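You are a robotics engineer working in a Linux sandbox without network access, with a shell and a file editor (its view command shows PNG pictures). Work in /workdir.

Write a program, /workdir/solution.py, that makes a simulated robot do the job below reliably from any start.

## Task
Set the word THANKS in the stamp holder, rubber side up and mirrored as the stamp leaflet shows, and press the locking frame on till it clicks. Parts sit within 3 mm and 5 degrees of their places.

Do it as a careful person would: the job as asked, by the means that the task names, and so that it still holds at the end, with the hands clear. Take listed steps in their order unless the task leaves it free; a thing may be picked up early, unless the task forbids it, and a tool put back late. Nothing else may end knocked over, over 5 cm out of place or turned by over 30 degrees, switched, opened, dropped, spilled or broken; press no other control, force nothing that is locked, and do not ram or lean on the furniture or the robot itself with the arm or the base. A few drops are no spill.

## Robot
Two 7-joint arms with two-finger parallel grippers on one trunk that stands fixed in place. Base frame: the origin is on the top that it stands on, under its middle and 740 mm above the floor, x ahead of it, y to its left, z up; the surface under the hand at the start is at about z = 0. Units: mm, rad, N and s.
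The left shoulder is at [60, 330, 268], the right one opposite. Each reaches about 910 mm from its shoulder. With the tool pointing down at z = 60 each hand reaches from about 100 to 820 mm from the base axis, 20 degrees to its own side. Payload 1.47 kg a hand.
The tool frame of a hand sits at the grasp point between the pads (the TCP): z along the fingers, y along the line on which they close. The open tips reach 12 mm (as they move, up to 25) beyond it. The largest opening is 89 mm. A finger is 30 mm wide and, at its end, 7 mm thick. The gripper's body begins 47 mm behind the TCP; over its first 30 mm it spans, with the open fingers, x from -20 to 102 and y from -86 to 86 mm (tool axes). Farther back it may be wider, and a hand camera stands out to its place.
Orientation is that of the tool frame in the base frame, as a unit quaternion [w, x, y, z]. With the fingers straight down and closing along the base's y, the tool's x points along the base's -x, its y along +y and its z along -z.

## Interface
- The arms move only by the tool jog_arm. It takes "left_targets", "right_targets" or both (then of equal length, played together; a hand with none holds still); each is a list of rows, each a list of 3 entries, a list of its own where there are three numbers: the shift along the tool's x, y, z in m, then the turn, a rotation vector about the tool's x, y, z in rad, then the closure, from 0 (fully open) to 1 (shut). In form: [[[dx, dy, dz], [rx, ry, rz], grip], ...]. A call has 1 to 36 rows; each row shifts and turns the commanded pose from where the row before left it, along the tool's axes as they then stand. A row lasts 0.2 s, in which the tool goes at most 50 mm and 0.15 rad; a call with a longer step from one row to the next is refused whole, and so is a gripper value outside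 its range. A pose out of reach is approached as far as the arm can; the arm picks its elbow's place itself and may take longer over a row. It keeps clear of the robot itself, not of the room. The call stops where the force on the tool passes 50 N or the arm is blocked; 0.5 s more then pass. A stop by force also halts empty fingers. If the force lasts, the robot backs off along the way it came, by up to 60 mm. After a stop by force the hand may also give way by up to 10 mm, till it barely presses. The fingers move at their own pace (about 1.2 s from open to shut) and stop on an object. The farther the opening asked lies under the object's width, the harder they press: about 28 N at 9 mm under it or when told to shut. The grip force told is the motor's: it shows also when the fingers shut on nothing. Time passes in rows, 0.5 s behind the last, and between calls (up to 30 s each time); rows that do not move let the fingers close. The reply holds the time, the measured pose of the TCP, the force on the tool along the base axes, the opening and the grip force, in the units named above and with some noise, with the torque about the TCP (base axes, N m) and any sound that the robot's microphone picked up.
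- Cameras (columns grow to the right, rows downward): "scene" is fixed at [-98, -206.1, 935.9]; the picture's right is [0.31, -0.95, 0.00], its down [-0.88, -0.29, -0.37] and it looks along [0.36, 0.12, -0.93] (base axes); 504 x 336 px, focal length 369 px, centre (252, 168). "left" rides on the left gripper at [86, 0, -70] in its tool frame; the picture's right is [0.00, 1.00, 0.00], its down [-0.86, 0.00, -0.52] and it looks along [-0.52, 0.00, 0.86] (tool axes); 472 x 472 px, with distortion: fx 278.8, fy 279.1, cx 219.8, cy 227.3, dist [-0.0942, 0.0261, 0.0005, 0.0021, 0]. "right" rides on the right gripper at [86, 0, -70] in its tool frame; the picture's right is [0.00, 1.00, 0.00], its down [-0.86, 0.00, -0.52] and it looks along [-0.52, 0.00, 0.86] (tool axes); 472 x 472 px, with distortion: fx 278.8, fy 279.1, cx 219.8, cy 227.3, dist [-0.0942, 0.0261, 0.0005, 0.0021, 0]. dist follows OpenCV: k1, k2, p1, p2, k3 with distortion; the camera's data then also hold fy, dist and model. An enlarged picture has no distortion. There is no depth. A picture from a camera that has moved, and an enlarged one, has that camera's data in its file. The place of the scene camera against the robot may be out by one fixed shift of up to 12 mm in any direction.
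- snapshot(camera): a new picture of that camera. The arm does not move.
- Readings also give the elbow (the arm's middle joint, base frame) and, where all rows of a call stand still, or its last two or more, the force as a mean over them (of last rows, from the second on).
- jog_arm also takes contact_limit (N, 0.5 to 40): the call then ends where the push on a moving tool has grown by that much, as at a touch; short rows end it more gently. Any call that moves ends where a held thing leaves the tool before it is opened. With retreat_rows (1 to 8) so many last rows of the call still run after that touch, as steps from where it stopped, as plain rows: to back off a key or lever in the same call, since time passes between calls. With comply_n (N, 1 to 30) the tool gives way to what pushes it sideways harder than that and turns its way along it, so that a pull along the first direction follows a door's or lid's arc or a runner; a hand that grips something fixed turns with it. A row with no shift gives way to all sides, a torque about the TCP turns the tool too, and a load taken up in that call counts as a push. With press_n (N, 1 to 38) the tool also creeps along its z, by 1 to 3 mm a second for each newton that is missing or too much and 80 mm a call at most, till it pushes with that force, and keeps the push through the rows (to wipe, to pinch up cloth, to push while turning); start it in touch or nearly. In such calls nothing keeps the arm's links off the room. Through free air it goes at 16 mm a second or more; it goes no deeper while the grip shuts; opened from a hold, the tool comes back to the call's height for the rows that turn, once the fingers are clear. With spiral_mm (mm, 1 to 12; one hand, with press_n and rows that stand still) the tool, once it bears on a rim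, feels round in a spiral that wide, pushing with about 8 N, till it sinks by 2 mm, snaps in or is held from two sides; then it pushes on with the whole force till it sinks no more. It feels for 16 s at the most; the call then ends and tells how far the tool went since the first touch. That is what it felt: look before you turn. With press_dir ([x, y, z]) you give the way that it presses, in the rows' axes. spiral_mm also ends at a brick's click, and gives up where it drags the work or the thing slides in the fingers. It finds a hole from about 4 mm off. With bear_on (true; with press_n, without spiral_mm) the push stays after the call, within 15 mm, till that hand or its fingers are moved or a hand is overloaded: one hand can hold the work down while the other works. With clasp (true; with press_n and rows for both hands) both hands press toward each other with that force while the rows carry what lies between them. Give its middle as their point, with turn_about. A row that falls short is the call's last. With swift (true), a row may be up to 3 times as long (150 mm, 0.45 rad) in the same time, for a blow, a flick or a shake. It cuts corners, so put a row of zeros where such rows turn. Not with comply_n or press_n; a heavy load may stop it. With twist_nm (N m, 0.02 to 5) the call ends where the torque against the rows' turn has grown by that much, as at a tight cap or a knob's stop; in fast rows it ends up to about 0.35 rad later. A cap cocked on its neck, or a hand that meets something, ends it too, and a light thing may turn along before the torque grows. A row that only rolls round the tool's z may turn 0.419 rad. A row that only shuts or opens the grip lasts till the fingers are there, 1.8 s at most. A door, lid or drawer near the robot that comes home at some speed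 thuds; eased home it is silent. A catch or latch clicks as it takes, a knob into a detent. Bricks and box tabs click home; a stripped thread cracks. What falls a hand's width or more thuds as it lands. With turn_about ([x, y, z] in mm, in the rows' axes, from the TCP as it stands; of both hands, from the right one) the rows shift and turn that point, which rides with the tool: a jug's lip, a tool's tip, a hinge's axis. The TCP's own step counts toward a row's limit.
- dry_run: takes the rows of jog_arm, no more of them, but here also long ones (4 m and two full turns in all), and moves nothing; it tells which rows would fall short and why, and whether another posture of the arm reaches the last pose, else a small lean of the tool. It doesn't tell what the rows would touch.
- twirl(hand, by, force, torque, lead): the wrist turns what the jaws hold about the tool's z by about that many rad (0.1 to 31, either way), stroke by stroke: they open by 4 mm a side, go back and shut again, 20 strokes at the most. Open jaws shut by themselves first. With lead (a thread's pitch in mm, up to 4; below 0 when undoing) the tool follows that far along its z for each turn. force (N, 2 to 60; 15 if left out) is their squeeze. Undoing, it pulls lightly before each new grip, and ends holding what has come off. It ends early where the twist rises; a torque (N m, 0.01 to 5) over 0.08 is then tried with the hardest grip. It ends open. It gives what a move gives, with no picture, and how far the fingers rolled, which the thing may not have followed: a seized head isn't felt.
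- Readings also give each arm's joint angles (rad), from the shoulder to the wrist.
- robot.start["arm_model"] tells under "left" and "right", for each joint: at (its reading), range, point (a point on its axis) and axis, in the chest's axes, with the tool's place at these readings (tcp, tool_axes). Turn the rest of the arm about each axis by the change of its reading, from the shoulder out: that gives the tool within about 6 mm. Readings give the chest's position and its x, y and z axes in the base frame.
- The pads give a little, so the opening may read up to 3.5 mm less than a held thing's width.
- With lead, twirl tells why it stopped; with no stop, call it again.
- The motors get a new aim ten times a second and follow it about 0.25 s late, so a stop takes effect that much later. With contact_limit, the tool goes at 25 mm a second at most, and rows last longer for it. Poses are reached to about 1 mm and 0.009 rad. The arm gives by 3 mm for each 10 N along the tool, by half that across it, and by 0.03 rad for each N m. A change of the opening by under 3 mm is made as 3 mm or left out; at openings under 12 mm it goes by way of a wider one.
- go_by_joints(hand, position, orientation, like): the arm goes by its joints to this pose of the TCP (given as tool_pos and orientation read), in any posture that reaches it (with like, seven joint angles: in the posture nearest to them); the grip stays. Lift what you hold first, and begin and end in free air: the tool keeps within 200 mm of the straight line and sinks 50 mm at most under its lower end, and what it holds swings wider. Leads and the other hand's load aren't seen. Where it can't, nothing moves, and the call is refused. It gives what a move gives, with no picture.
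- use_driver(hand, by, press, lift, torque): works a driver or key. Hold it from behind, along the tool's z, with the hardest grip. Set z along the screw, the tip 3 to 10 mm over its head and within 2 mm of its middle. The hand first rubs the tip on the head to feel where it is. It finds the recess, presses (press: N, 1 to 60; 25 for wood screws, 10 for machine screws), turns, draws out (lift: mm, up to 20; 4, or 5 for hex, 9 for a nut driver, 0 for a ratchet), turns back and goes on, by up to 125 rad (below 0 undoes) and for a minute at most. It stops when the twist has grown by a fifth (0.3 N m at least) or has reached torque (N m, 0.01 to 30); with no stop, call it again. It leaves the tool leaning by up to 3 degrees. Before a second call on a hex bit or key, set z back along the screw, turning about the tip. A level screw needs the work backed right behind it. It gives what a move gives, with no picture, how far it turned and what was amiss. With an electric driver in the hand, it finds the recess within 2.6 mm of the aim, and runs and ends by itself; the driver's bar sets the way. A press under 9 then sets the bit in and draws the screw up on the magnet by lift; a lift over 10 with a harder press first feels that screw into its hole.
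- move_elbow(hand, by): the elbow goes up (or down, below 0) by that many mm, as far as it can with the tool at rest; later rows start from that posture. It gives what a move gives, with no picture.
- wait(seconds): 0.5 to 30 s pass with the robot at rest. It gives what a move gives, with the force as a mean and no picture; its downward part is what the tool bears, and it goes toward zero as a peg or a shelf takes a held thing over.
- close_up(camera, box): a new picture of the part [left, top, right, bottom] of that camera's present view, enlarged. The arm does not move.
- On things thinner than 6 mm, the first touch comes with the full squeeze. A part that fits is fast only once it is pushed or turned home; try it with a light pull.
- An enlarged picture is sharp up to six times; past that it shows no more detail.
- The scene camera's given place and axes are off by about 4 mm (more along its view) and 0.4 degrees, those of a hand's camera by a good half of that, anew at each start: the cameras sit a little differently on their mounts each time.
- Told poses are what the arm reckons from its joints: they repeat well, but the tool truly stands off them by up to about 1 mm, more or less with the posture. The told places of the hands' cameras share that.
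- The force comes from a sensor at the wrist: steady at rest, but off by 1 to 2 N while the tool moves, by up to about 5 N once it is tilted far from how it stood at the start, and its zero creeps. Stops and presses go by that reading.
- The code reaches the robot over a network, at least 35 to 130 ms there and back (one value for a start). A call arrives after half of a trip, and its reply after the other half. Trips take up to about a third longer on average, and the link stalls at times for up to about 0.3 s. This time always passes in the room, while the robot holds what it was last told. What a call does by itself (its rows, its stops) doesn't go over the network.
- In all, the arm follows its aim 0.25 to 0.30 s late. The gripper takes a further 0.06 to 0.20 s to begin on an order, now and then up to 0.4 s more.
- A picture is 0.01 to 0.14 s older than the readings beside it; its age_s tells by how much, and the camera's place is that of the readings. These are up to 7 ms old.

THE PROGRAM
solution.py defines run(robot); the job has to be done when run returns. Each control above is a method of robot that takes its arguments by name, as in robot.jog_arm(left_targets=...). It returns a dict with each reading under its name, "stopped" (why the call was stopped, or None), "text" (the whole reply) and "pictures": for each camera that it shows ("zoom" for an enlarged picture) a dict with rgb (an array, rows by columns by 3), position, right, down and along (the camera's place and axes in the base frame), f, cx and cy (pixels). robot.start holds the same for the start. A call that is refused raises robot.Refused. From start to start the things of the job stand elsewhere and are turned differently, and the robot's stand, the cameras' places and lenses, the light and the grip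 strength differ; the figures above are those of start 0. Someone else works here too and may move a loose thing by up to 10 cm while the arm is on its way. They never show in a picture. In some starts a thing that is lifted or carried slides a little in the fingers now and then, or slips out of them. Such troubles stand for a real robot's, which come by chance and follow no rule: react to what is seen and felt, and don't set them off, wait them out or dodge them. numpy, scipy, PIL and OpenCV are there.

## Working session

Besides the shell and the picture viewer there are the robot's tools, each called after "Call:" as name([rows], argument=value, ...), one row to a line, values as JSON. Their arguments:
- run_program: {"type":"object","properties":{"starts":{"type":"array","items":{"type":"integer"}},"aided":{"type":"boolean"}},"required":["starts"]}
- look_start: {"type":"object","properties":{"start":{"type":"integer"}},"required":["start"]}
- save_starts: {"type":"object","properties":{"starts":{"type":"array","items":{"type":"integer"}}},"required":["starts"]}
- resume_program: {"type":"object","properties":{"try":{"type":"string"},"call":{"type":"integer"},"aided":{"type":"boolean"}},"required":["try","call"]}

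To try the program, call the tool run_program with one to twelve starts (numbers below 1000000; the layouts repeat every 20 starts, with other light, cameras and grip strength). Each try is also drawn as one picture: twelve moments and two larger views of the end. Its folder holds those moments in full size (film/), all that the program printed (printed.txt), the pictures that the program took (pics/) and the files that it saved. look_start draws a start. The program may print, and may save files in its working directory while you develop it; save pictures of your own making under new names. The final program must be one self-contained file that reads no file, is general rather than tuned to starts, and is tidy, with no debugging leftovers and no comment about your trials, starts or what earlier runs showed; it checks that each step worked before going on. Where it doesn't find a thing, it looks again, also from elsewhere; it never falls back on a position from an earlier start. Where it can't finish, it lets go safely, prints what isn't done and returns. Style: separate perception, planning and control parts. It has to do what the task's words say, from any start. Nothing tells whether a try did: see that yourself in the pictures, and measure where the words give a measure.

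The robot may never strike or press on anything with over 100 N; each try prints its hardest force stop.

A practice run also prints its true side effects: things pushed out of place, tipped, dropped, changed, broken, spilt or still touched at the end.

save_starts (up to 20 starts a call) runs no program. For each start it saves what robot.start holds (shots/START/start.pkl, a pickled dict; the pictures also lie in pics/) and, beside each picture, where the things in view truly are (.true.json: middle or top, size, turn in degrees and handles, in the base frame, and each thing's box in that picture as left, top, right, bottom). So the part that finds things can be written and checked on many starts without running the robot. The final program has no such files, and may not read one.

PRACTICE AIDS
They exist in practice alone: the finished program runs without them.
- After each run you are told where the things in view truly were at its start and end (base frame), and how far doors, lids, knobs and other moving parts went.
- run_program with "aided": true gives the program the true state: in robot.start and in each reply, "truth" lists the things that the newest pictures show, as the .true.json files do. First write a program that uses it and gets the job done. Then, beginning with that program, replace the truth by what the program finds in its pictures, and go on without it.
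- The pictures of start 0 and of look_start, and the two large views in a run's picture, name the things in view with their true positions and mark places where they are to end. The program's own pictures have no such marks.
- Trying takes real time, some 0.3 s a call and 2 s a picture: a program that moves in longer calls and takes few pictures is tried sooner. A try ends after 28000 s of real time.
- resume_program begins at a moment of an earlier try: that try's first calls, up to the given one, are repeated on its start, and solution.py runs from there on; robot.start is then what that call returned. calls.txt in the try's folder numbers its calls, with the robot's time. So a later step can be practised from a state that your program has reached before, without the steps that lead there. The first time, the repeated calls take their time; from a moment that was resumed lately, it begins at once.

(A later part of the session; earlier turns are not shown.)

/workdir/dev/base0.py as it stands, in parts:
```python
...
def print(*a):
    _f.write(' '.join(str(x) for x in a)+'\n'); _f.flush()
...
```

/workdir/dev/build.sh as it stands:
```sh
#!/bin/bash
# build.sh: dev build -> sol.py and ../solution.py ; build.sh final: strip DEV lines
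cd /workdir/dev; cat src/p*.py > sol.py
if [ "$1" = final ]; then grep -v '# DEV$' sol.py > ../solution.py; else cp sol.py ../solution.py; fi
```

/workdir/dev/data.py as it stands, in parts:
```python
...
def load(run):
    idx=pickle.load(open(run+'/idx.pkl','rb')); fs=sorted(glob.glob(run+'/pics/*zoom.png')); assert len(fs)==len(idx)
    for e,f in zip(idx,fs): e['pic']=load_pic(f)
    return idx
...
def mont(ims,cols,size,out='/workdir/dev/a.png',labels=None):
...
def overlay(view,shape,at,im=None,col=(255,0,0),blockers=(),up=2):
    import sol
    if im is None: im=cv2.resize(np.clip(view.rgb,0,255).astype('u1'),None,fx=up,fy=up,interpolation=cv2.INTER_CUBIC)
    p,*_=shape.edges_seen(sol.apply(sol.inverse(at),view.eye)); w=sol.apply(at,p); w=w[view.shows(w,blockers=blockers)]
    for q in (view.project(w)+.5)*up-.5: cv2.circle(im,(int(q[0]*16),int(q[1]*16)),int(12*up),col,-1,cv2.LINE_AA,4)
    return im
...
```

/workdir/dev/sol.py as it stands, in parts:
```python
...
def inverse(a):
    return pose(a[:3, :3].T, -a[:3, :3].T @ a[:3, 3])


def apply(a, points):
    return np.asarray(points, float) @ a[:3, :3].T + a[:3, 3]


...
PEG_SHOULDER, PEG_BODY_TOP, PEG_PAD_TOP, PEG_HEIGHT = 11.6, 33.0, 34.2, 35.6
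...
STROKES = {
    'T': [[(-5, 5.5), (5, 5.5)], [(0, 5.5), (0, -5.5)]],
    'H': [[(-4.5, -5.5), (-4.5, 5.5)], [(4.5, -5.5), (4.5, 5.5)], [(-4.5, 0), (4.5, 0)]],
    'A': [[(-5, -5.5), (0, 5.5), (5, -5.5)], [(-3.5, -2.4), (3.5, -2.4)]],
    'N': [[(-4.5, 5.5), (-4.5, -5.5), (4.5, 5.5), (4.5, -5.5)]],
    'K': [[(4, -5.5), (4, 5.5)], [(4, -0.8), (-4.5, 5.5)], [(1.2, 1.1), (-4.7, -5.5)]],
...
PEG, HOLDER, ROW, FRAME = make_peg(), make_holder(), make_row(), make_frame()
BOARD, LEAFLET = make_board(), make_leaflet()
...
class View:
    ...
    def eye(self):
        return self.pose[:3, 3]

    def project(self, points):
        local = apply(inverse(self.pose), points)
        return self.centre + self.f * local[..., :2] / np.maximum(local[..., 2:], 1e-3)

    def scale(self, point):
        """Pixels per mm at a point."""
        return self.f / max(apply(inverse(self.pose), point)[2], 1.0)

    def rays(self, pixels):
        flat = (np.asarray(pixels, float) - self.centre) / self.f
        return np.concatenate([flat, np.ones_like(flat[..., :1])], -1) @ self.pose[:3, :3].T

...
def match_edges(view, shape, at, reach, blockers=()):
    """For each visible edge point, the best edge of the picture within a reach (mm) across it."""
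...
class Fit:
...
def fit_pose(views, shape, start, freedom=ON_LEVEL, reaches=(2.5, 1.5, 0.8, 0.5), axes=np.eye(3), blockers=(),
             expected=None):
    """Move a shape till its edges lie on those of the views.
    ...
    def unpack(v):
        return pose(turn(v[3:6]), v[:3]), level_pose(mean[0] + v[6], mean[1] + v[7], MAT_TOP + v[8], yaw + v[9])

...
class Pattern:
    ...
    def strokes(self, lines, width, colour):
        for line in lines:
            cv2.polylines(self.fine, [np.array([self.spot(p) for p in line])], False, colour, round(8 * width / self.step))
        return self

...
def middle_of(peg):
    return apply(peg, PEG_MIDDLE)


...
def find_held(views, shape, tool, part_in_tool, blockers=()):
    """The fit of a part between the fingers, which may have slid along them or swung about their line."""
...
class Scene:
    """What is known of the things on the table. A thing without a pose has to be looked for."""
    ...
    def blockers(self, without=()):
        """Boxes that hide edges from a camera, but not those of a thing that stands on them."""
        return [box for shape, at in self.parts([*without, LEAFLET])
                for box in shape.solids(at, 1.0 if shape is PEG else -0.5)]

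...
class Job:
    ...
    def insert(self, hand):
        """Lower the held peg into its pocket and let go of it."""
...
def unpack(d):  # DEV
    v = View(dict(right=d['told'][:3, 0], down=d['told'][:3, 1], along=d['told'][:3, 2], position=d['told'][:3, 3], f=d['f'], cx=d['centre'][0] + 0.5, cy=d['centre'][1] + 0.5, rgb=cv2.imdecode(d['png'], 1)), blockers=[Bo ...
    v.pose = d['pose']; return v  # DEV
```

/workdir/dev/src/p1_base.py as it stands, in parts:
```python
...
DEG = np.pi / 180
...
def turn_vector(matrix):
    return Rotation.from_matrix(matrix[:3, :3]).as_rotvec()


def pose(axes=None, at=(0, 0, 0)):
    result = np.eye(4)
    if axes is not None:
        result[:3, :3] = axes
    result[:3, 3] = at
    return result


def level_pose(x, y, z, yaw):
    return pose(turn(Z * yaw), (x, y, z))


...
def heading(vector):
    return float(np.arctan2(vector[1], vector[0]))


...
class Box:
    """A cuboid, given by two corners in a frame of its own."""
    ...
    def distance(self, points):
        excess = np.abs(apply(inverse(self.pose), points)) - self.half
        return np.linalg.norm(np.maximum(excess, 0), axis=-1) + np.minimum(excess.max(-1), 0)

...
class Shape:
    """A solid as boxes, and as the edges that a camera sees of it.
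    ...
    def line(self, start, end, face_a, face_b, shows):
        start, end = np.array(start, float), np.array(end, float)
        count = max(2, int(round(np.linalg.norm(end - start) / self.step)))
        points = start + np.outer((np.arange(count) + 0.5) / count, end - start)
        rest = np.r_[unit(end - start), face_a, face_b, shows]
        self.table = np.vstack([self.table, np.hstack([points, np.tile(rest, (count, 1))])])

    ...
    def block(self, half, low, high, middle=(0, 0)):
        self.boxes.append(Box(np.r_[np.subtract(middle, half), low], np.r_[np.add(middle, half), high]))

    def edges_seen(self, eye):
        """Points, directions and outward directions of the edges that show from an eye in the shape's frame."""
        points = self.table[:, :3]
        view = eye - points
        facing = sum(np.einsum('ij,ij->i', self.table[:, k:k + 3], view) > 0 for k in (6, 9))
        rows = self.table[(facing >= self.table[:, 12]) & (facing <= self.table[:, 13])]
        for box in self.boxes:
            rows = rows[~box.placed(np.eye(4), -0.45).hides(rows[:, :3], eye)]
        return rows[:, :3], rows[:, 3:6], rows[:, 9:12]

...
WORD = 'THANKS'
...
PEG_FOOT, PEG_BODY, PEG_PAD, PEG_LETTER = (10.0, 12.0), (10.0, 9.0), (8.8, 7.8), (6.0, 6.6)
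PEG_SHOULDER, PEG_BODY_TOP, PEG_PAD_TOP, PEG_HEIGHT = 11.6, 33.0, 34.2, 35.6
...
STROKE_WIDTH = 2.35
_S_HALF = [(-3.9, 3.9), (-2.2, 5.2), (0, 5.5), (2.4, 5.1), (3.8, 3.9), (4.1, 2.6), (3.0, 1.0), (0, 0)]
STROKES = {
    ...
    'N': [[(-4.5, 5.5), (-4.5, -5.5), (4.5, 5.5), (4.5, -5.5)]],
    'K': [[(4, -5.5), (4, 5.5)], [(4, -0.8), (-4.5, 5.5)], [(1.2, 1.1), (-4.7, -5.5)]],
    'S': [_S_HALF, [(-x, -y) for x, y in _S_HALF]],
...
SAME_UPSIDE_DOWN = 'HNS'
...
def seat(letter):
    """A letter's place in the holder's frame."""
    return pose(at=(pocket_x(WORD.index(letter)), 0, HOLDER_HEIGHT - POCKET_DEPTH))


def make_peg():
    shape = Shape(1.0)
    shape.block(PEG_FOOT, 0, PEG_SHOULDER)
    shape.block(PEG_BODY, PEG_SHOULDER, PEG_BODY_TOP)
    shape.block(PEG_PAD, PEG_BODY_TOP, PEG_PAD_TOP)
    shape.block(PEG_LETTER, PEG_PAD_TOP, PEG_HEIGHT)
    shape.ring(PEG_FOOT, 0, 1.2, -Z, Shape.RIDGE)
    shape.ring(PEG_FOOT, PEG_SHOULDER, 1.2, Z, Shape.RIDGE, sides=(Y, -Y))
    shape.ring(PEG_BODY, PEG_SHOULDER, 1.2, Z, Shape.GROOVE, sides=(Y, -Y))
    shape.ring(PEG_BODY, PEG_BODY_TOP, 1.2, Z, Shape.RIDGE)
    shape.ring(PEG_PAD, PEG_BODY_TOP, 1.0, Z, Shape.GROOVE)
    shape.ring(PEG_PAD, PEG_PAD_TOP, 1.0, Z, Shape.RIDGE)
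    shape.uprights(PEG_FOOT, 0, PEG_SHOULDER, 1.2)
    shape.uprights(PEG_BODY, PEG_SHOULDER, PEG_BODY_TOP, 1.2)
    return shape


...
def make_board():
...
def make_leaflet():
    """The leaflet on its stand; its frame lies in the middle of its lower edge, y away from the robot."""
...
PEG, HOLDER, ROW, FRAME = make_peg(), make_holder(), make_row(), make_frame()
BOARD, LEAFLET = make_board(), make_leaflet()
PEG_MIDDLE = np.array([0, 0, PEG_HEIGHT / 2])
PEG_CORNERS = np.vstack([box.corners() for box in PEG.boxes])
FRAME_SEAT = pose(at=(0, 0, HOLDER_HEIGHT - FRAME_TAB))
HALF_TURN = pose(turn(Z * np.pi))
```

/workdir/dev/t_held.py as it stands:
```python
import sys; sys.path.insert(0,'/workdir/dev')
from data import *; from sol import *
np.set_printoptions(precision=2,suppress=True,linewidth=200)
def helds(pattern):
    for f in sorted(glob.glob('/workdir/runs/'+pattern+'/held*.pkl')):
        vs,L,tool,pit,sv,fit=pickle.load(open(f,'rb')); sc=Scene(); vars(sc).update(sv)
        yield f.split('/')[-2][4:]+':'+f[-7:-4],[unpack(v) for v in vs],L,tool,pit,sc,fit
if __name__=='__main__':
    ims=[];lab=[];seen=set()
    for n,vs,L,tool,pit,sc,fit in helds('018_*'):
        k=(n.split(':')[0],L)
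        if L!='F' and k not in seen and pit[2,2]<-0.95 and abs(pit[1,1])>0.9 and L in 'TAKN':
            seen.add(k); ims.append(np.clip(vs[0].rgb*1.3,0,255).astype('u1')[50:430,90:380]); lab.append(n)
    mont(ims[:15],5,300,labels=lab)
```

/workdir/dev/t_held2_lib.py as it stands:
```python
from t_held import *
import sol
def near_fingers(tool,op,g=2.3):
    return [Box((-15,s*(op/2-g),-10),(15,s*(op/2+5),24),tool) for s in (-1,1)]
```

View /workdir/start0/pics/000_scene.png

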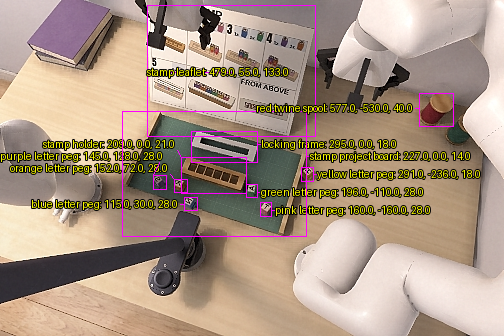

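```bash
cd /workdir/dev; ./build.sh; cat > t6.py <<'E'
from t_held2_lib import *
ims=[];lab=[];seen=set()
for n,vs,L,tool,pit,sc,fit in helds('018_*'):
    if L=='F' or fit is None or L in seen or abs(pit[1,3])>1e-6 or pit[2,2]>-0.95 or abs(pit[1,1])<0.9: continue
    bl=sc.blockers([BOARD])+near_fingers(tool,18)
    f=fit_pose(vs,PEG,tool@pit,(3,0.7,3,0.01,0.1,0.01),(1.0,0.6,0.4,0.3),tool[:3,:3],bl)
    if f.support<0.94: continue
    seen.add(L); v=vs[0]; v.rgb=v.rgb*1.4
    im=overlay(v,PEG,f.pose,blockers=bl,col=(0,255,255))
    for line_ in STROKES[L]:
        for q in (v.project(apply(f.pose,[(x,y,PEG_HEIGHT) for x,y in line_]))+.5)*2-.5: cv2.circle(im,(int(q[0]),int(q[1])),3,(255,0,0),-1)
    ims.append(im[130:830,200:750]); lab.append(n+L); print(v.rgb.shape, v.scale(middle_of(f.pose)), apply(inverse(f.pose),v.eye))
mont(ims,3,480,labels=lab)
E
timeout 300 python3 t6.py
```

```text
(472, 472, 3) 7.833596342403677 [-77.66  -2.19 101.17]
(472, 472, 3) 7.804739716278755 [ 91.58   2.36 118.55]
(472, 472, 3) 7.759660884318457 [-93.28  -2.36 118.34]
(472, 472, 3) 7.664414640340462 [-88.9   -2.72 123.14]
(472, 472, 3) 7.660099722474296 [-90.48  -2.3  121.97]
(472, 472, 3) 7.649045793899105 [ 90.3    2.44 122.25]
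```

View /workdir/dev/a.png

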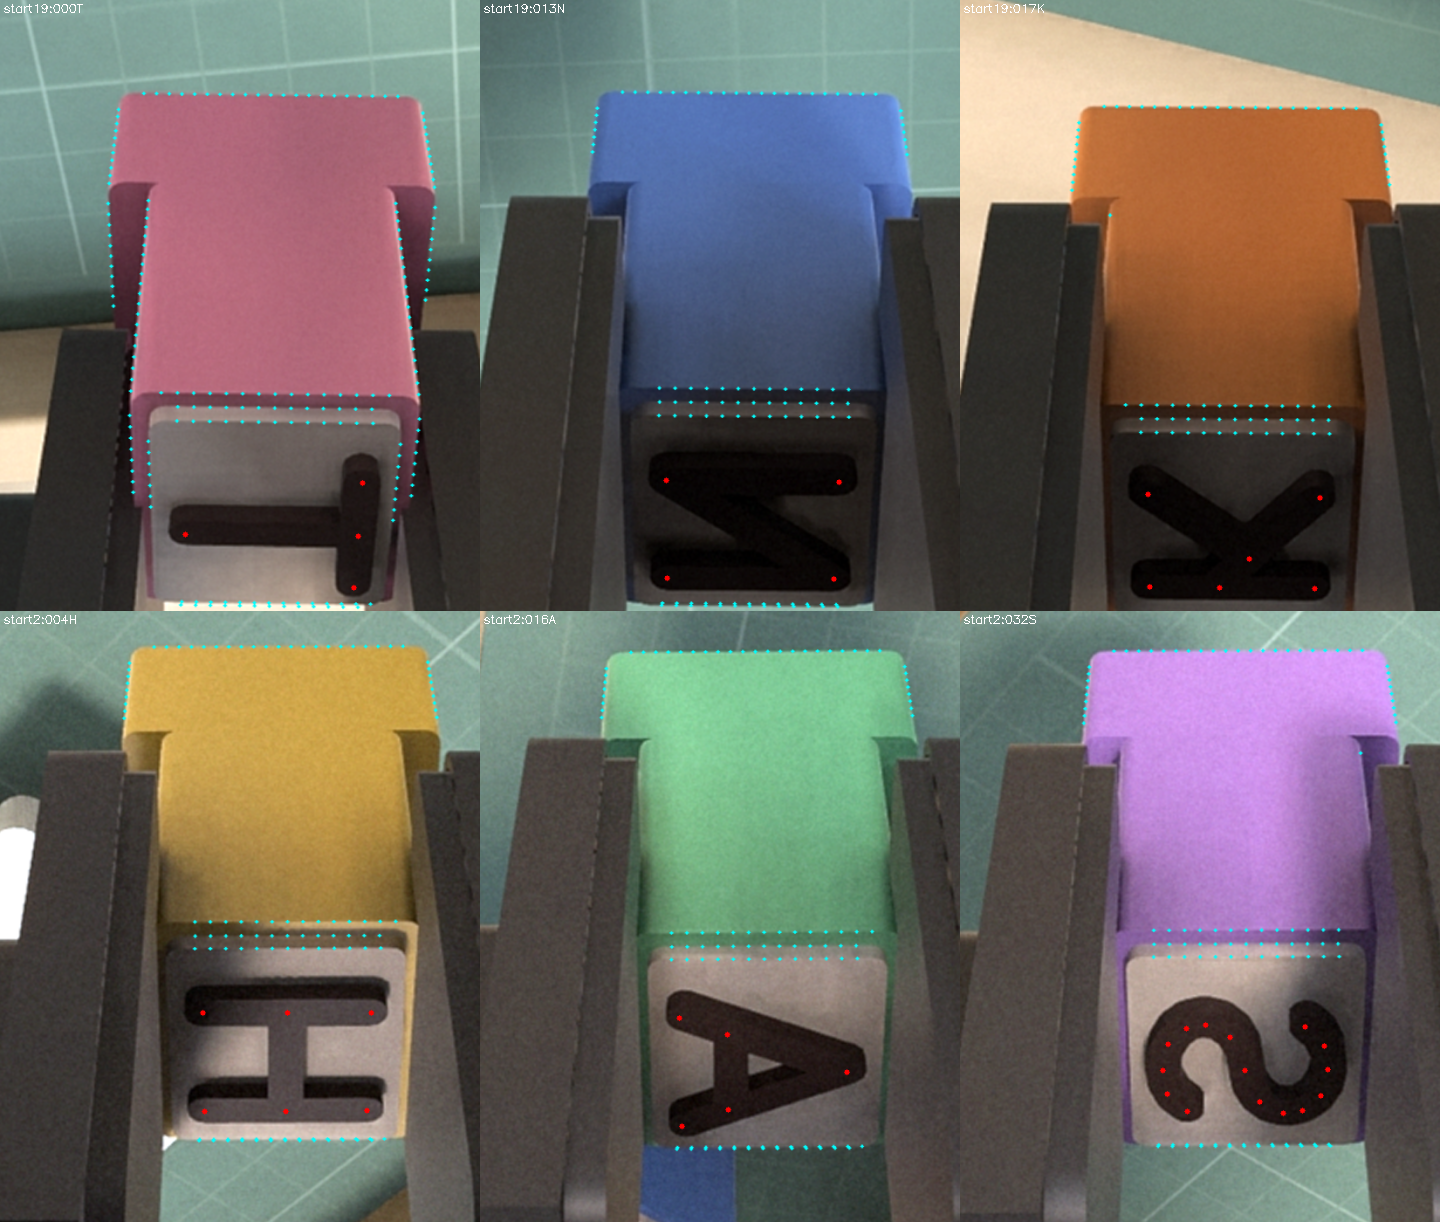

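```bash
cd /workdir/dev; python3 - <<'E'
import re
p='src/p1_base.py'; s=open(p).read()
s=s.replace('''def make_peg():
    shape = Shape(1.0)
    shape.block(PEG_FOOT, 0, PEG_SHOULDER)
    shape.block(PEG_BODY, PEG_SHOULDER, PEG_BODY_TOP)
    shape.block(PEG_PAD, PEG_BODY_TOP, PEG_PAD_TOP)
    shape.block(PEG_LETTER, PEG_PAD_TOP, PEG_HEIGHT)
''','''def add_letter(shape, letter):
    """The raised strokes on a peg's pad, with the edges that lie clear of the other strokes."""
    boxes, edges = [], Shape(shape.step)
    for stroke in STROKES[letter]:
        for start, end in zip(stroke, stroke[1:]):
            way = np.subtract(end, start)
            frame, length, half = level_pose(*start, 0, heading(way)), np.linalg.norm(way), STROKE_WIDTH / 2
            boxes.append(Box((0, -half, PEG_PAD_TOP), (length, half, PEG_HEIGHT), frame))
            for side, (z, shows) in itertools.product((-1, 1), ((PEG_PAD_TOP, Shape.GROOVE), (PEG_HEIGHT, Shape.OUTLINE))):
                edges.line(*apply(frame, [(0, side * half, z), (length, side * half, z)]), Z, side * frame[:3, 1], shows)
    middles = edges.table[:, :3] * (1, 1, 0) + Z * (PEG_PAD_TOP + PEG_HEIGHT) / 2
    shape.table = np.vstack([shape.table, edges.table[np.all([box.distance(middles) > -0.15 for box in boxes], axis=0)]])
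    shape.boxes += boxes


def make_peg(letter=None):
    shape = Shape(1.0)
    shape.block(PEG_FOOT, 0, PEG_SHOULDER)
    shape.block(PEG_BODY, PEG_SHOULDER, PEG_BODY_TOP)
    shape.block(PEG_PAD, PEG_BODY_TOP, PEG_PAD_TOP)
    if letter:
        add_letter(shape, letter)
    else:
        shape.block(PEG_LETTER, PEG_PAD_TOP, PEG_HEIGHT)
''')
s=s.replace('''BOARD, LEAFLET = make_board(), make_leaflet()
''','''BOARD, LEAFLET = make_board(), make_leaflet()
LETTERED = {letter: make_peg(letter) for letter in WORD}
''')
open(p,'w').write(s)
E
./build.sh; cat > t7.py <<'E'
from t_held2_lib import *
import collections
R=collections.defaultdict(list)
for n,vs,L,tool,pit,sc,fit in helds('018_*'):
    if L=='F' or fit is None or pit[2,2]>-0.9 or abs(pit[1,1])<0.9: continue
    bl=sc.blockers([BOARD])+near_fingers(tool,18)
    f=fit_pose(vs,PEG,tool@pit,(3,0.7,3,0.01,0.1,0.01),(1.0,0.6,0.4,0.3),tool[:3,:3],bl)
    if f.support<0.95: continue
    v=vs[0]; at=f.pose
    if L in SAME_UPSIDE_DOWN and apply(inverse(at),v.eye)[0]>0: at=at@HALF_TURN
    S=LETTERED[L]; m=match_edges(v,S,at,0.6,bl)
    # unproject the matched pixel onto its own level
    loc=inverse(at); eye=apply(loc,v.eye); rays=v.rays(m.targets)@loc[:3,:3].T
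    q=eye+rays*((m.points[:,2]-eye[2])/rays[:,2])[:,None]
    for p,qq,s in zip(m.points,q,m.strength):
        if p[2]>34 and max(abs(p[0]),abs(p[1]))<7.4: R[L,tuple(p.round(2))].append((*qq[:2],s))
im=np.full((2*480,3*480,3),255,'u1')
for (L,p),x in R.items():
    x=np.array(x); k=WORD.index(L); o=np.array([k%3*480+240,k//3*480+240])
    def px(a): return tuple((o+np.array([a[0],-a[1]])*32).astype(int).tolist())
    if len(x)<3: continue
    cv2.circle(im,px(p),3,(255,0,0) if p[2]>35 else (0,150,0),-1); cv2.circle(im,px(np.median(x[:,:2],axis=0)),4,(0,0,255),1)
    cv2.line(im,px(p),px(np.median(x[:,:2],axis=0)),(0,0,0))
cv2.imwrite('a.png',im)
for L in WORD: print(L,max([len(x) for (l,p),x in R.items() if l==L]),np.median([np.median(np.array(x)[:,2]) for (l,p),x in R.items() if l==L]))
E
timeout 500 python3 t7.py
```

```text
T 4 31.789616584777832
H 2 32.497281074523926
A 1 30.60236167907715
N 2 7.844601511955261
K 3 9.183257579803467
S 1 26.4954833984375
```

View /workdir/dev/a.png

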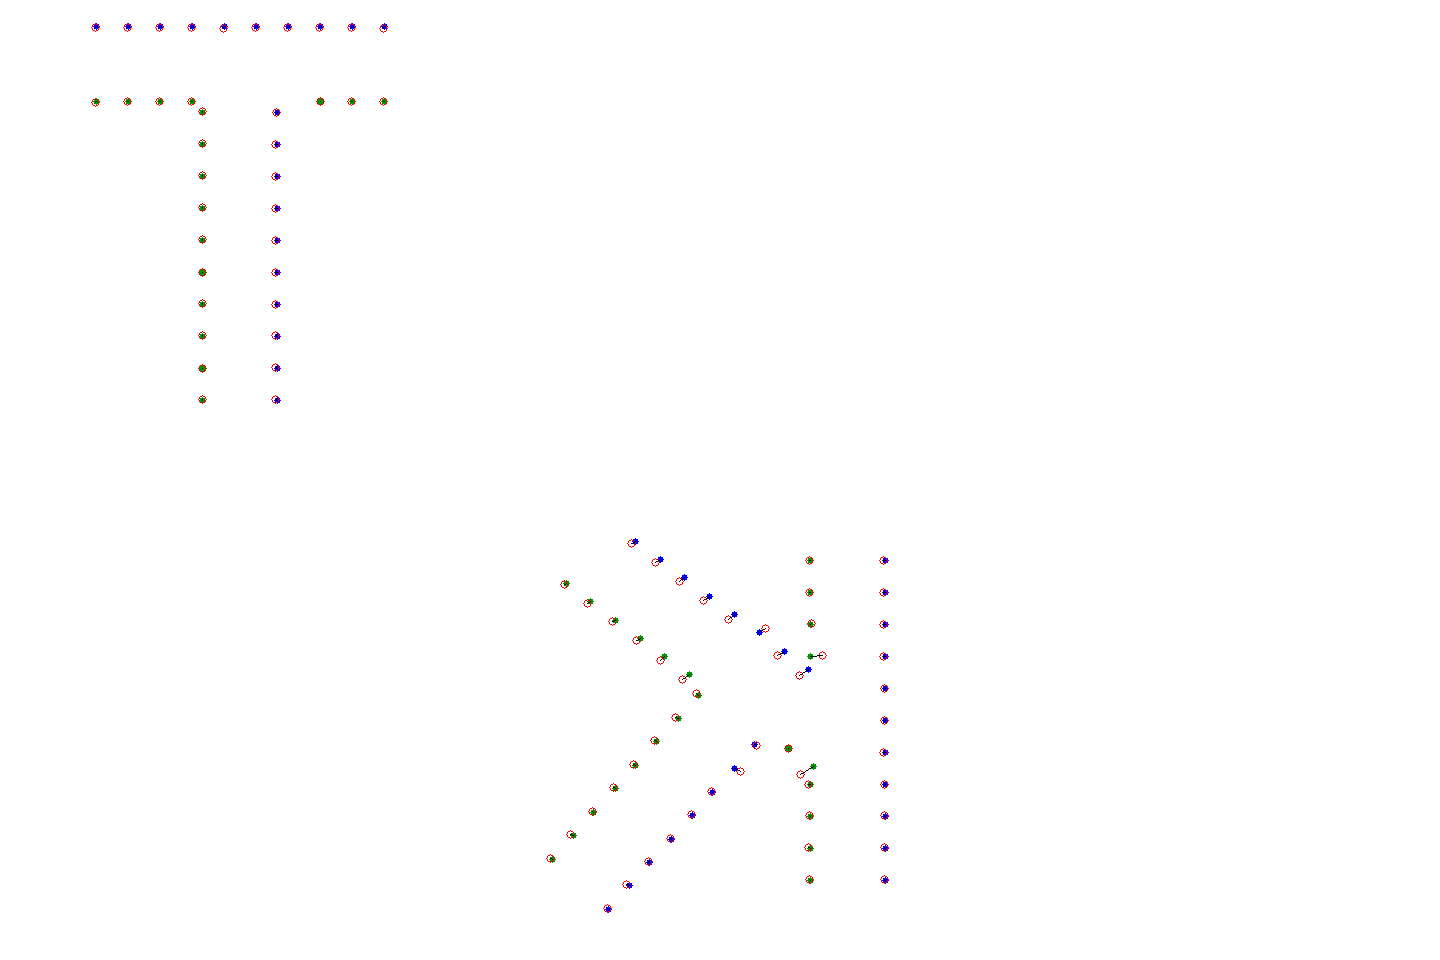

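```bash
cd /workdir/dev; sed -i 's/if len(x)<3: continue/pass/; s/f.support<0.95/f.support<0.9/' t7.py; timeout 500 python3 t7.py
```

```text
T 4 31.789616584777832
H 5 25.253053665161133
A 4 23.266468048095703
N 4 23.393800139427185
K 4 19.494861602783203
S 3 27.035677909851074
```

View /workdir/dev/a.png

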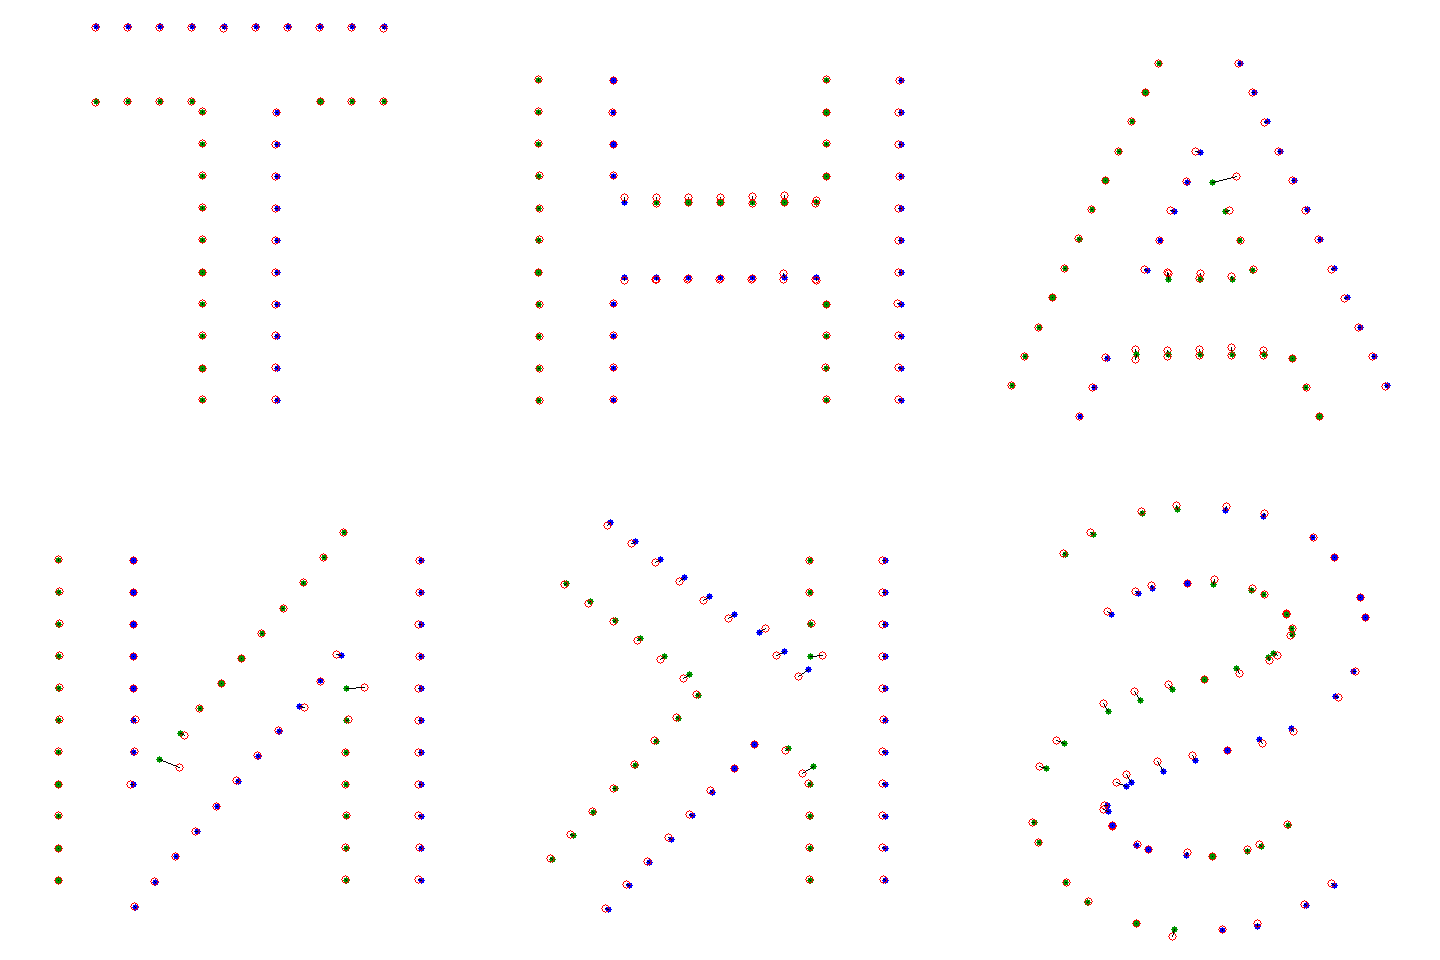

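```bash
cd /workdir/dev; python3 - <<'E'
p='src/p1_base.py'; s=open(p).read()
s=s.replace("(3.8, 3.9), (4.1, 2.6), (3.0, 1.0), (0, 0)]","(3.8, 3.9), (4.15, 2.4), (3.2, 0.8), (0, 0)]")
s=s.replace("[(4, -0.8), (-4.5, 5.5)]","[(4, -1.1), (-4.5, 5.5)]")
open(p,'w').write(s)
E
./build.sh; cat > t_held2.py <<'E'
from t_held2_lib import *
import time
prev=None; T=[]
for n,vs,L,tool,pit,sc,fit in helds(sys.argv[1]):
    if L=='F': continue
    first = abs(pit[1,3])<1e-6
    if first: prev=pit; print(); print(n,L,'p%.0f'%(np.degrees(np.arctan2(pit[0,2],-pit[2,2]))),end=' '); k=0
    else: prev=inverse(tool)@vs[0].told@incam
    k+=1
    if k>5: continue
    op=18 if abs(pit[1,1])>0.9 else 20
    t0=time.time()
    f=find_held(vs,LETTERED[L],tool,prev,sc.blockers([BOARD])+near_fingers(tool,op)); T.append(time.time()-t0)
    if f is None: print('| NONE',end=''); incam=inverse(vs[0].told)@tool@prev; continue
    new=inverse(tool)@f.pose; incam=inverse(vs[0].told)@f.pose
    print('| %.1f %.1f %.1f s%.1f (%.2f %d)'%(*(new[:3,3]-prev[:3,3]),turn_vector(new@inverse(prev))[1]/DEG,f.support,f.count),end=' ')
print(np.mean(T),max(T))
E
(timeout 560 python3 t_held2.py '018_start[23]' > o1.txt 2>&1 &  timeout 560 python3 t_held2.py '018_start*[89]' > o2.txt 2>&1; wait); cat o1.txt o2.txt | sed 's/-0\.0/0/g; s/0\.0 /0 /g; s/start//'
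```

```text
2:000 T p-0 | -0.3 0 0.5 s0 (0.96 131) | -0.1 0 0.1 s0 (0.99 141) | 0 0 0 s0 (0.99 144) 
2:004 H p0 | -0.3 -0.5 0.2 s-0.2 (0.89 155) | -0.1 0.1 0.2 s0.2 (0.98 163) | 0.1 0 -0.2 s-0.2 (0.84 162) 
2:008 A p125 | -0.2 0.5 0.3 s-0.2 (0.92 111) | 0 0.1 0 s0.1 (0.94 108) 
2:012 A p100 | -0.4 0.3 0.3 s0.2 (0.83 218) | 0 0.1 0 s0 (0.91 213) 
2:014 A p60 | 0.1 -0.3 0.7 s0 (0.91 200) | 0 0 0 s0.2 (0.91 202) 
2:016 A p0 | -0.2 -0.6 0.3 s0 (0.94 149) | 0 0 0.1 s0 (0.96 150) | 0.1 0 -0.2 s-0.1 (0.88 150) 
2:020 N p0 | 0.1 0.2 0.4 s0 (0.94 163) | 0 0 0.1 s0.1 (0.92 163) | 0 0 -0.1 s-0.1 (0.88 157) 
2:024 K p-90 | -0.7 -0.4 0.4 s0.1 (0.96 130) | 0.1 0 -0.1 s0 (1.00 133) 
2:026 K p-40 | -0.1 0.3 -0.2 s0.7 (0.89 148) | 0.2 -0.1 -0.2 s0.3 (0.77 148) 
2:028 K p0 | -0.6 -0.6 0.5 s-0.1 (0.91 156) | 0.1 0 -0.1 s0 (0.95 159) | 0.1 -0.1 -0.2 s-0.2 (0.90 160) 
2:032 S p0 | 0 -0.3 0.2 s-0.1 (0.97 163) | -0.1 0.1 0 s0 (0.92 162) | 0.1 0 -0.1 s0 (0.94 163) 
3:000 T p-110 | -0.2 -0.5 0.8 s0.1 (0.85 130) | 0 0 0 s0 (0.86 131) 
3:002 T p-90 | -0.4 -0.5 0.4 s0 (0.99 132) | 0.2 0 -0.2 s0.1 (0.98 131) 
3:004 T p50 | 0.7 -0.4 1.1 s1.6 (0.91 166) | -0.2 0 -1.3 s-1.6 (0.92 164) 
3:006 T p0 | 0.1 -0.8 0.9 s0.2 (0.86 138) | 0.3 0.1 -0.4 s-0.1 (0.99 136) | 0 0 0 s0 (0.99 136) | 0 0 0 s0 (0.98 115) | 0 0 -0.1 s-0.1 (0.99 135) 
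3:012 H p-5 | -1.2 0.7 0.8 s0.3 (0.82 152) | 0.4 0 -0.3 s0 (0.84 155) | 0 0 0.1 s0.1 (0.81 155) 
3:016 A p-0 | 0.2 0.3 0.5 s0 (0.90 156) | -0.1 0.1 0.2 s0.1 (0.96 150) | 0.2 0 -0.2 s0 (0.91 156) | -0.6 0 0.3 s-0.5 (0.89 134) 
3:021 N p0 | 0.4 0.8 0.4 s0.1 (0.94 157) | 0 0 0 s0 (0.89 164) | 0.1 0 -0.1 s-0.1 (0.90 160) 
3:025 K p-0 | -0.2 0.7 0.1 s-0.1 (0.97 150) | -0.2 0.1 0.3 s0.1 (0.92 155) | 0.2 -0.1 -0.3 s-0.1 (0.92 156) 
3:029 S p0 | 0.1 0.9 0.3 s0 (0.96 156) | 0 0.1 0 s0 (0.91 163) | 0 0 0 s0 (0.89 160) 2.278581142425537 4.627892017364502

19:000 T p-5 | 0 -0.3 -0.2 s0 (1.00 239) | -0.8 -0.2 2.0 s-3.6 (0.92 243) | 0 0 0 s0 (0.96 242) | 0 0 0 s0 (0.99 243) 
19:005 H p0 | 0 0.8 0 s0 (0.91 157) | 0.1 0 -0.1 s0 (0.98 157) | 0 -0.1 0 s0 (0.96 150) 
19:009 A p-0 | 0.5 1.0 -0.4 s0 (0.93 148) | 0 0 0 s0 (0.91 149) | 0 0 0 s0 (0.90 154) 
19:013 N p0 | -0.3 0 -0.3 s-0.1 (0.88 158) | 0.1 -0.1 -0.1 s0 (0.86 159) | 0.1 0 -0.1 s-0.1 (0.92 162) 
19:017 K p-0 | -0.1 0.7 0.4 s0.2 (0.92 160) | 0.1 0 -0.1 s0 (0.88 150) | 0.1 0 -0.2 s-0.1 (0.85 151) 
19:021 S p-5 | 0 0.5 0.3 s-0.1 (0.82 162) | 0.2 0.1 -0.2 s0 (0.85 158) | 0 0 -0.1 s0 (0.83 154) | 0 0 0 s-0.1 (0.83 158) | -0.1 0 0 s-0.2 (0.82 158) 
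19:033 S p-0 | -0.2 -0.1 0 s0 (0.92 162) | 0.3 0 -0.3 s0 (0.88 158) | 0.1 0 -0.2 s-0.2 (0.90 153) | -0.2 0 0.1 s-0.2 (0.87 153) | 0 0 -0.1 s-0.2 (0.96 152) 
19:045 S p-0 | -0.2 0.5 -0.2 s0.1 (0.87 159) | 0 0.1 0 s0 (0.96 153) | 0.2 0 -0.2 s-0.1 (0.93 153) 
8:000 T p-10 | -0.2 -0.7 0 s-0.3 (0.72 147) | 0.2 0 0 s0.3 (0.87 137) | 0 0 0 s0.1 (0.87 140) | -0.1 0 0.1 s0 (0.88 136) 
8:005 H p0 | -0.3 0.7 0.5 s0.1 (0.93 155) | 0.3 0.1 -0.3 s-0.1 (0.96 151) | 0.1 -0.1 -0.1 s-0.1 (0.89 153) 
8:009 A p0 | 0 -0.1 0.1 s-0.2 (0.86 158) | 0 -0.1 0.1 s0.2 (0.91 151) | 0 -0.1 0 s0 (0.89 151) 
8:013 N p-100 | -0.2 0.5 0.7 s0 (0.90 129) | 0 0 0 s0 (0.89 128) 
8:015 N p65 | 0.2 -0.1 0.1 s0.1 (0.97 142) | 0.3 0.1 4.2 s3.3 (0.82 144) 
8:017 N p-0 | -0.3 -1.0 0 s-0.1 (0.85 161) | 0.1 0.2 -0.1 s0.1 (0.88 158) | 0.2 -0.1 -0.2 s-0.1 (0.92 158) | -1.0 0.1 -0.4 s-2.0 (0.91 156) | -1.0 -0.1 0 s-1.4 (0.92 133) 
8:023 K p120 | -0.8 -0.9 1.8 s-2.8 (0.93 240) | -0.4 0 1.1 s-0.6 (0.95 111) 
8:027 K p-95 | 0 -0.5 0.1 s-1.1 (0.83 120) | 0 0 -0.1 s0.1 (0.69 96) 
8:029 K p60 | -0.3 0.5 0.5 s0.3 (0.75 199) 
8:030 K p60 | -0.3 -0.9 0.5 s0.2 (0.95 202) | -4.0 -0.1 0.4 s-5.7 (0.90 199) 
8:035 K p-0 | 0.2 -0.8 0.3 s-0.2 (0.85 152) | 0.1 0 0 s0.2 (0.86 154) | 0 0 0.1 s0 (0.87 152) | -0.2 0 0 s-0.2 (0.90 154) | 0.2 -0.1 -0.2 s0.1 (0.94 152) 
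8:041 S p0 | -0.1 0.3 0.8 s0.1 (0.98 165) | 0.3 0.1 -0.3 s-0.1 (0.92 160) | 0.1 0 -0.1 s0 (0.90 160) 3.0003697910006086 4.820815563201904
```

```bash
cd /workdir/dev; grep -h PLUNGE ../runs/018_start{2,3,8,19}/log.txt | sed 's/  */ /g; s/\[ /[/g; s/PLUNGE //' | tr '\n' ';' | cut -c1-2200; echo; grep -B2 -A1 'PLUNGE T' ../runs/018_start3/log.txt | cut -c1-330 | sed 's/q \[[^]]*\]//' | head -12
python3 - <<'E'
p='src/p1_base.py'; s=open(p).read()
s=s.replace('''        """Points, directions and outward directions of the edges that show from an eye in the shape's frame."""
        points = self.table[:, :3]
        view = eye - points
''','''        """Points, directions and outward directions of the edges that show from an eye in the shape's frame."""
        return self._edges_seen(tuple(3 * np.round(eye / 3)))

    @functools.lru_cache(maxsize=512)
    def _edges_seen(self, eye):
        view = eye - self.table[:, :3]
''')
open(p,'w').write(s)
E
./build.sh
cat > t_seat.py <<'E'
import sys; sys.path.insert(0,'/workdir/dev')
from data import *; from sol import *
np.set_printoptions(precision=2,suppress=True,linewidth=200)
ims=[];lab=[]
for f in sorted(glob.glob('/workdir/runs/'+sys.argv[1]+'/seat*.pkl')):
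    w,c,sv,L=pickle.load(open(f,'rb')); sc=Scene(); vars(sc).update(sv); w,c=unpack(w),unpack(c)
    h=fit_pose([w,c],HOLDER,sc.holder,(20,20,1,.003,.003,.5),(1.5,.8,.5),blockers=sc.blockers([HOLDER,BOARD])); d=h.pose[:3,3]-sc.holder[:3,3]; sc.holder=h.pose
    at=sc.holder@seat(L)
    fit=fit_pose([c],LETTERED[L],at,(1,1,5,.1,.1,.05),(1.5,1,.6,.4),blockers=sc.blockers([L,BOARD]))
    head=apply(inverse(at)@fit.pose,(0,0,PEG_HEIGHT))-Z*PEG_HEIGHT
    print(f.split('/')[-2][9:],L,'holder',d.round(1),round(h.support,2),'head',head.round(1),(turn_vector(inverse(at)@fit.pose)/DEG).round(1),round(fit.support,2),fit.count)
    if L=='T' or fit.support<0.6: ims.append(overlay(c,LETTERED[L],fit.pose,blockers=sc.blockers([L,BOARD]),col=(0,255,255))); lab.append(f[-26:])
mont(ims[:6],3,400,labels=lab)
E
timeout 300 python3 t_seat.py '018_*'
```

```text
T 0 [-0.48 0.37 0.23];H 0 [0.21 -0.13 0.21];A 0 [-0.69 -0.01 -0.02];N 0 [0.29 0.25 0.03];K 0 [-0.09 -0.14 0.04];S 0 [0.18 -0.1 0.39];frame 0 [0.02 0.2 1.11];T 0 [0.84 -0.12 8.87];T 1 [0.22 -0.14 6.07];T 2 [0.08 -0.3 5.25];H 0 [-0.3 0.23 0.04];A 0 [-0.15 -0.11 10.91];A 1 [-0.15 0.05 0.2 ];N 0 [0.52 -0.39 0.11];K 0 [-0.39 -0.38 0.65];S 0 [0.02 -0.05 0.03];frame 0 [-0.5 0.26 20.1 ];frame 1 [0.48 0.48 19.38];frame 2 [0.37 -0.12 19.47];frame 3 [-0.32 0.02 19.85];frame 4 [-0.41 0.1 19.61];frame 5 [-0.67 0.6 19.42];frame 6 [-0.28 0.43 19.39];frame 7 [-0.81 0.11 19.52];T 0 [0.31 -0.13 8.17];T 1 [0. 0.25 0.67];H 0 [-0.42 -0.11 0.02];A 0 [-0.3 0.07 3.33];N 0 [0.83 -0.18 14.43];N 1 [0.2 -0.37 14.52];N 2 [0.02 -0.21 3.43];K 0 [-0.08 0.16 6.45];K 1 [-0.05 0.66 6.26];K 2 [-0.53 0.3 0.14];S 0 [-0.22 -0.06 0.11];frame 0 [-0.32 0.49 1.11];T 0 [-0.32 -0.09 8.19];T 1 [-0.25 0.3 0.15];H 0 [0.23 -0. 3.57];A 0 [-0.38 0.01 -0.23];N 0 [0.21 0.29 3.23];K 0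 [0.32 0.57 -0.09];S 0 [0.67 -0.02 14.74];S 1 [0.26 0.21 14.78];S 2 [0.23 0. 14.96];S 3 [0.18 -0.06 14.59];S 4 [0.15 -0.27 14.82];S 5 [1.15 -0.46 14.52];S 6 [0.36 -0.01 14.66];S 7 [0.77 0.24 14.57];S 0 [0.45 0.16 14.88];S 1 [-1.14 0.24 14.58];S 2 [0.77 -0.11 14.56];S 3 [0.01 -0.05 14.38];S 4 [0.28 -0.45 14.11];S 5 [0.26 -0.56 14.86];S 6 [0.01 -0.16 14.65];S 7 [0.86 -0.48 14.82];S 0 [0.49 -0.29 2.94];

lined up 11 [ 0.28 -0.15  0.27] 0.29
  jog r 8 {'contact_limit': 3.5} [309.6 -57.   73.2]  F [-0.3, 0.3, 0.1] op 18.10 stopped in row 5 (right hand): the force on the tool changed by as much as was asked; the commanded pose now lies on the row's line, as far along as the tool got 
PLUNGE T 0 [ 0.84 -0.12  8.87]
  snap 11
--
lined up 13 [-0.45 -0.18 -0.27] 0.46
  jog r 8 {'contact_limit': 3.5} [309.4 -53.3  73.5]  F [0.2, 0.7, 0.5] op 18.10 stopped in row 6 (right hand): the force on the tool changed by as much as was asked; the commanded pose now lies on the row's line, as far along as the tool got 
PLUNGE T 1 [ 0.22 -0.14  6.07]
  snap 13
--
lined up 9 [ 0.16  0.08 -0.15] 0.18
  jog r 8 {'contact_limit': 3.5} [309.3 -55.   72.9]  F [0.2, 0.5, 0.3] op 18.10 stopped in row 6 (right hand): the force on the tool changed by as much as was asked; the commanded pose now lies on the row's line, as far along as the tool got 
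19 T holder [ 0.3 -0.2  0.2] 0.99 head [-0.3  0.   0.1] [ 0.1 -0.5  0.1] 0.91 245
19 H holder [0.1 0.7 0.2] 0.76 head [0.1 0.2 0.1] [0.1 3.2 0.2] 0.54 244
19 A holder [0.1 0.4 0.4] 1.0 head [-0.4  0.   0.3] [ 0.2  0.7 -0. ] 0.88 254
19 N holder [ 0.1 -0.1  0.1] 0.72 head [ 0.6  0.2 -0.4] [-1.4  5.3  0. ] 0.52 243
19 K holder [ 0.3 -0.3  0.2] 1.0 head [-0.4  0.2  0.3] [0.2 0.2 0.1] 0.96 259
19 S holder [ 0.4 -0.1  0.3] 0.77 head [1.4 0.2 0.6] [0.1 0.8 0.4] 0.95 267
2 T holder [-0.  -0.   0.1] 1.0 head [-0.3  0.2  0. ] [ 0.  -0.   0.1] 0.92 245
2 H holder [ 0.  -0.5  0.1] 1.0 head [-0.2 -0.2  0.3] [-0.   0.2  0. ] 0.88 243
2 A holder [-0.2  0.2 -0. ] 1.0 head [-0.6  0.1  0.3] [-0.1  0.8 -0.1] 0.86 254
2 N holder [-0.   0.1 -0.2] 1.0 head [-0.3  0.   0.5] [0.2 0.8 0.2] 0.92 266
2 K holder [-0.1  0.1  0.1] 1.0 head [-0.1  0.1  0.3] [0.2 0.3 0.1] 0.86 260
2 S holder [-0.1  0.1  0.3] 1.0 head [-0.4  0.1  0.6] [ 0.3 -0.4 -0.3] 0.92 267
3 T holder [-0.   0.1  0.1] 0.92 head [ 0.4 -0.  -1.1] [1.2 1.2 1.2] 0.13 211
3 H holder [ 0.1 -0.1 -0.2] 1.0 head [-0.  -0.1 -0. ] [-0.  -0.3  0.1] 0.95 257
3 A holder [-0.1  0.4 -0.1] 1.0 head [-0.5  0.3  0.3] [0.  0.6 0.3] 0.92 254
3 N holder [0.1 0.1 0.1] 1.0 head [-0.3  0.3  0.4] [-0.   0.5 -0.1] 0.92 266
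3 K holder [ 0.  -0.1  0.3] 1.0 head [-0.4 -0.2  0.7] [-0.2  0.5 -0.4] 0.91 259
3 S holder [-0.2 -0.4  0.2] 1.0 head [-0.4 -0.1  0.5] [0.2 0.6 0.5] 0.92 267
8 T holder [ 0.3 -0.5  0.2] 1.0 head [0.1 0.3 0.2] [ 0.1 -0.1 -0. ] 0.91 245
8 H holder [ 0.4 -0.2  0.3] 1.0 head [-0.  -0.   0.3] [0.3 0.  0. ] 0.85 259
8 A holder [-0.2 -1.3  0.2] 1.0 head [-0.1  0.3  0.3] [0.1 0.9 0.1] 0.91 254
8 N holder [0.3 0.5 0.4] 0.75 head [0.1 0.  0.4] [0.6 2.4 0.1] 0.51 256
8 K holder [0.6 0.1 0.1] 1.0 head [-0.4  0.2  0.4] [ 0.1  0.2 -0. ] 0.88 259
8 S holder [0.4 0.  0.2] 1.0 head [-0.1  0.   0.5] [ 0.3  0.8 -0. ] 0.92 267
```

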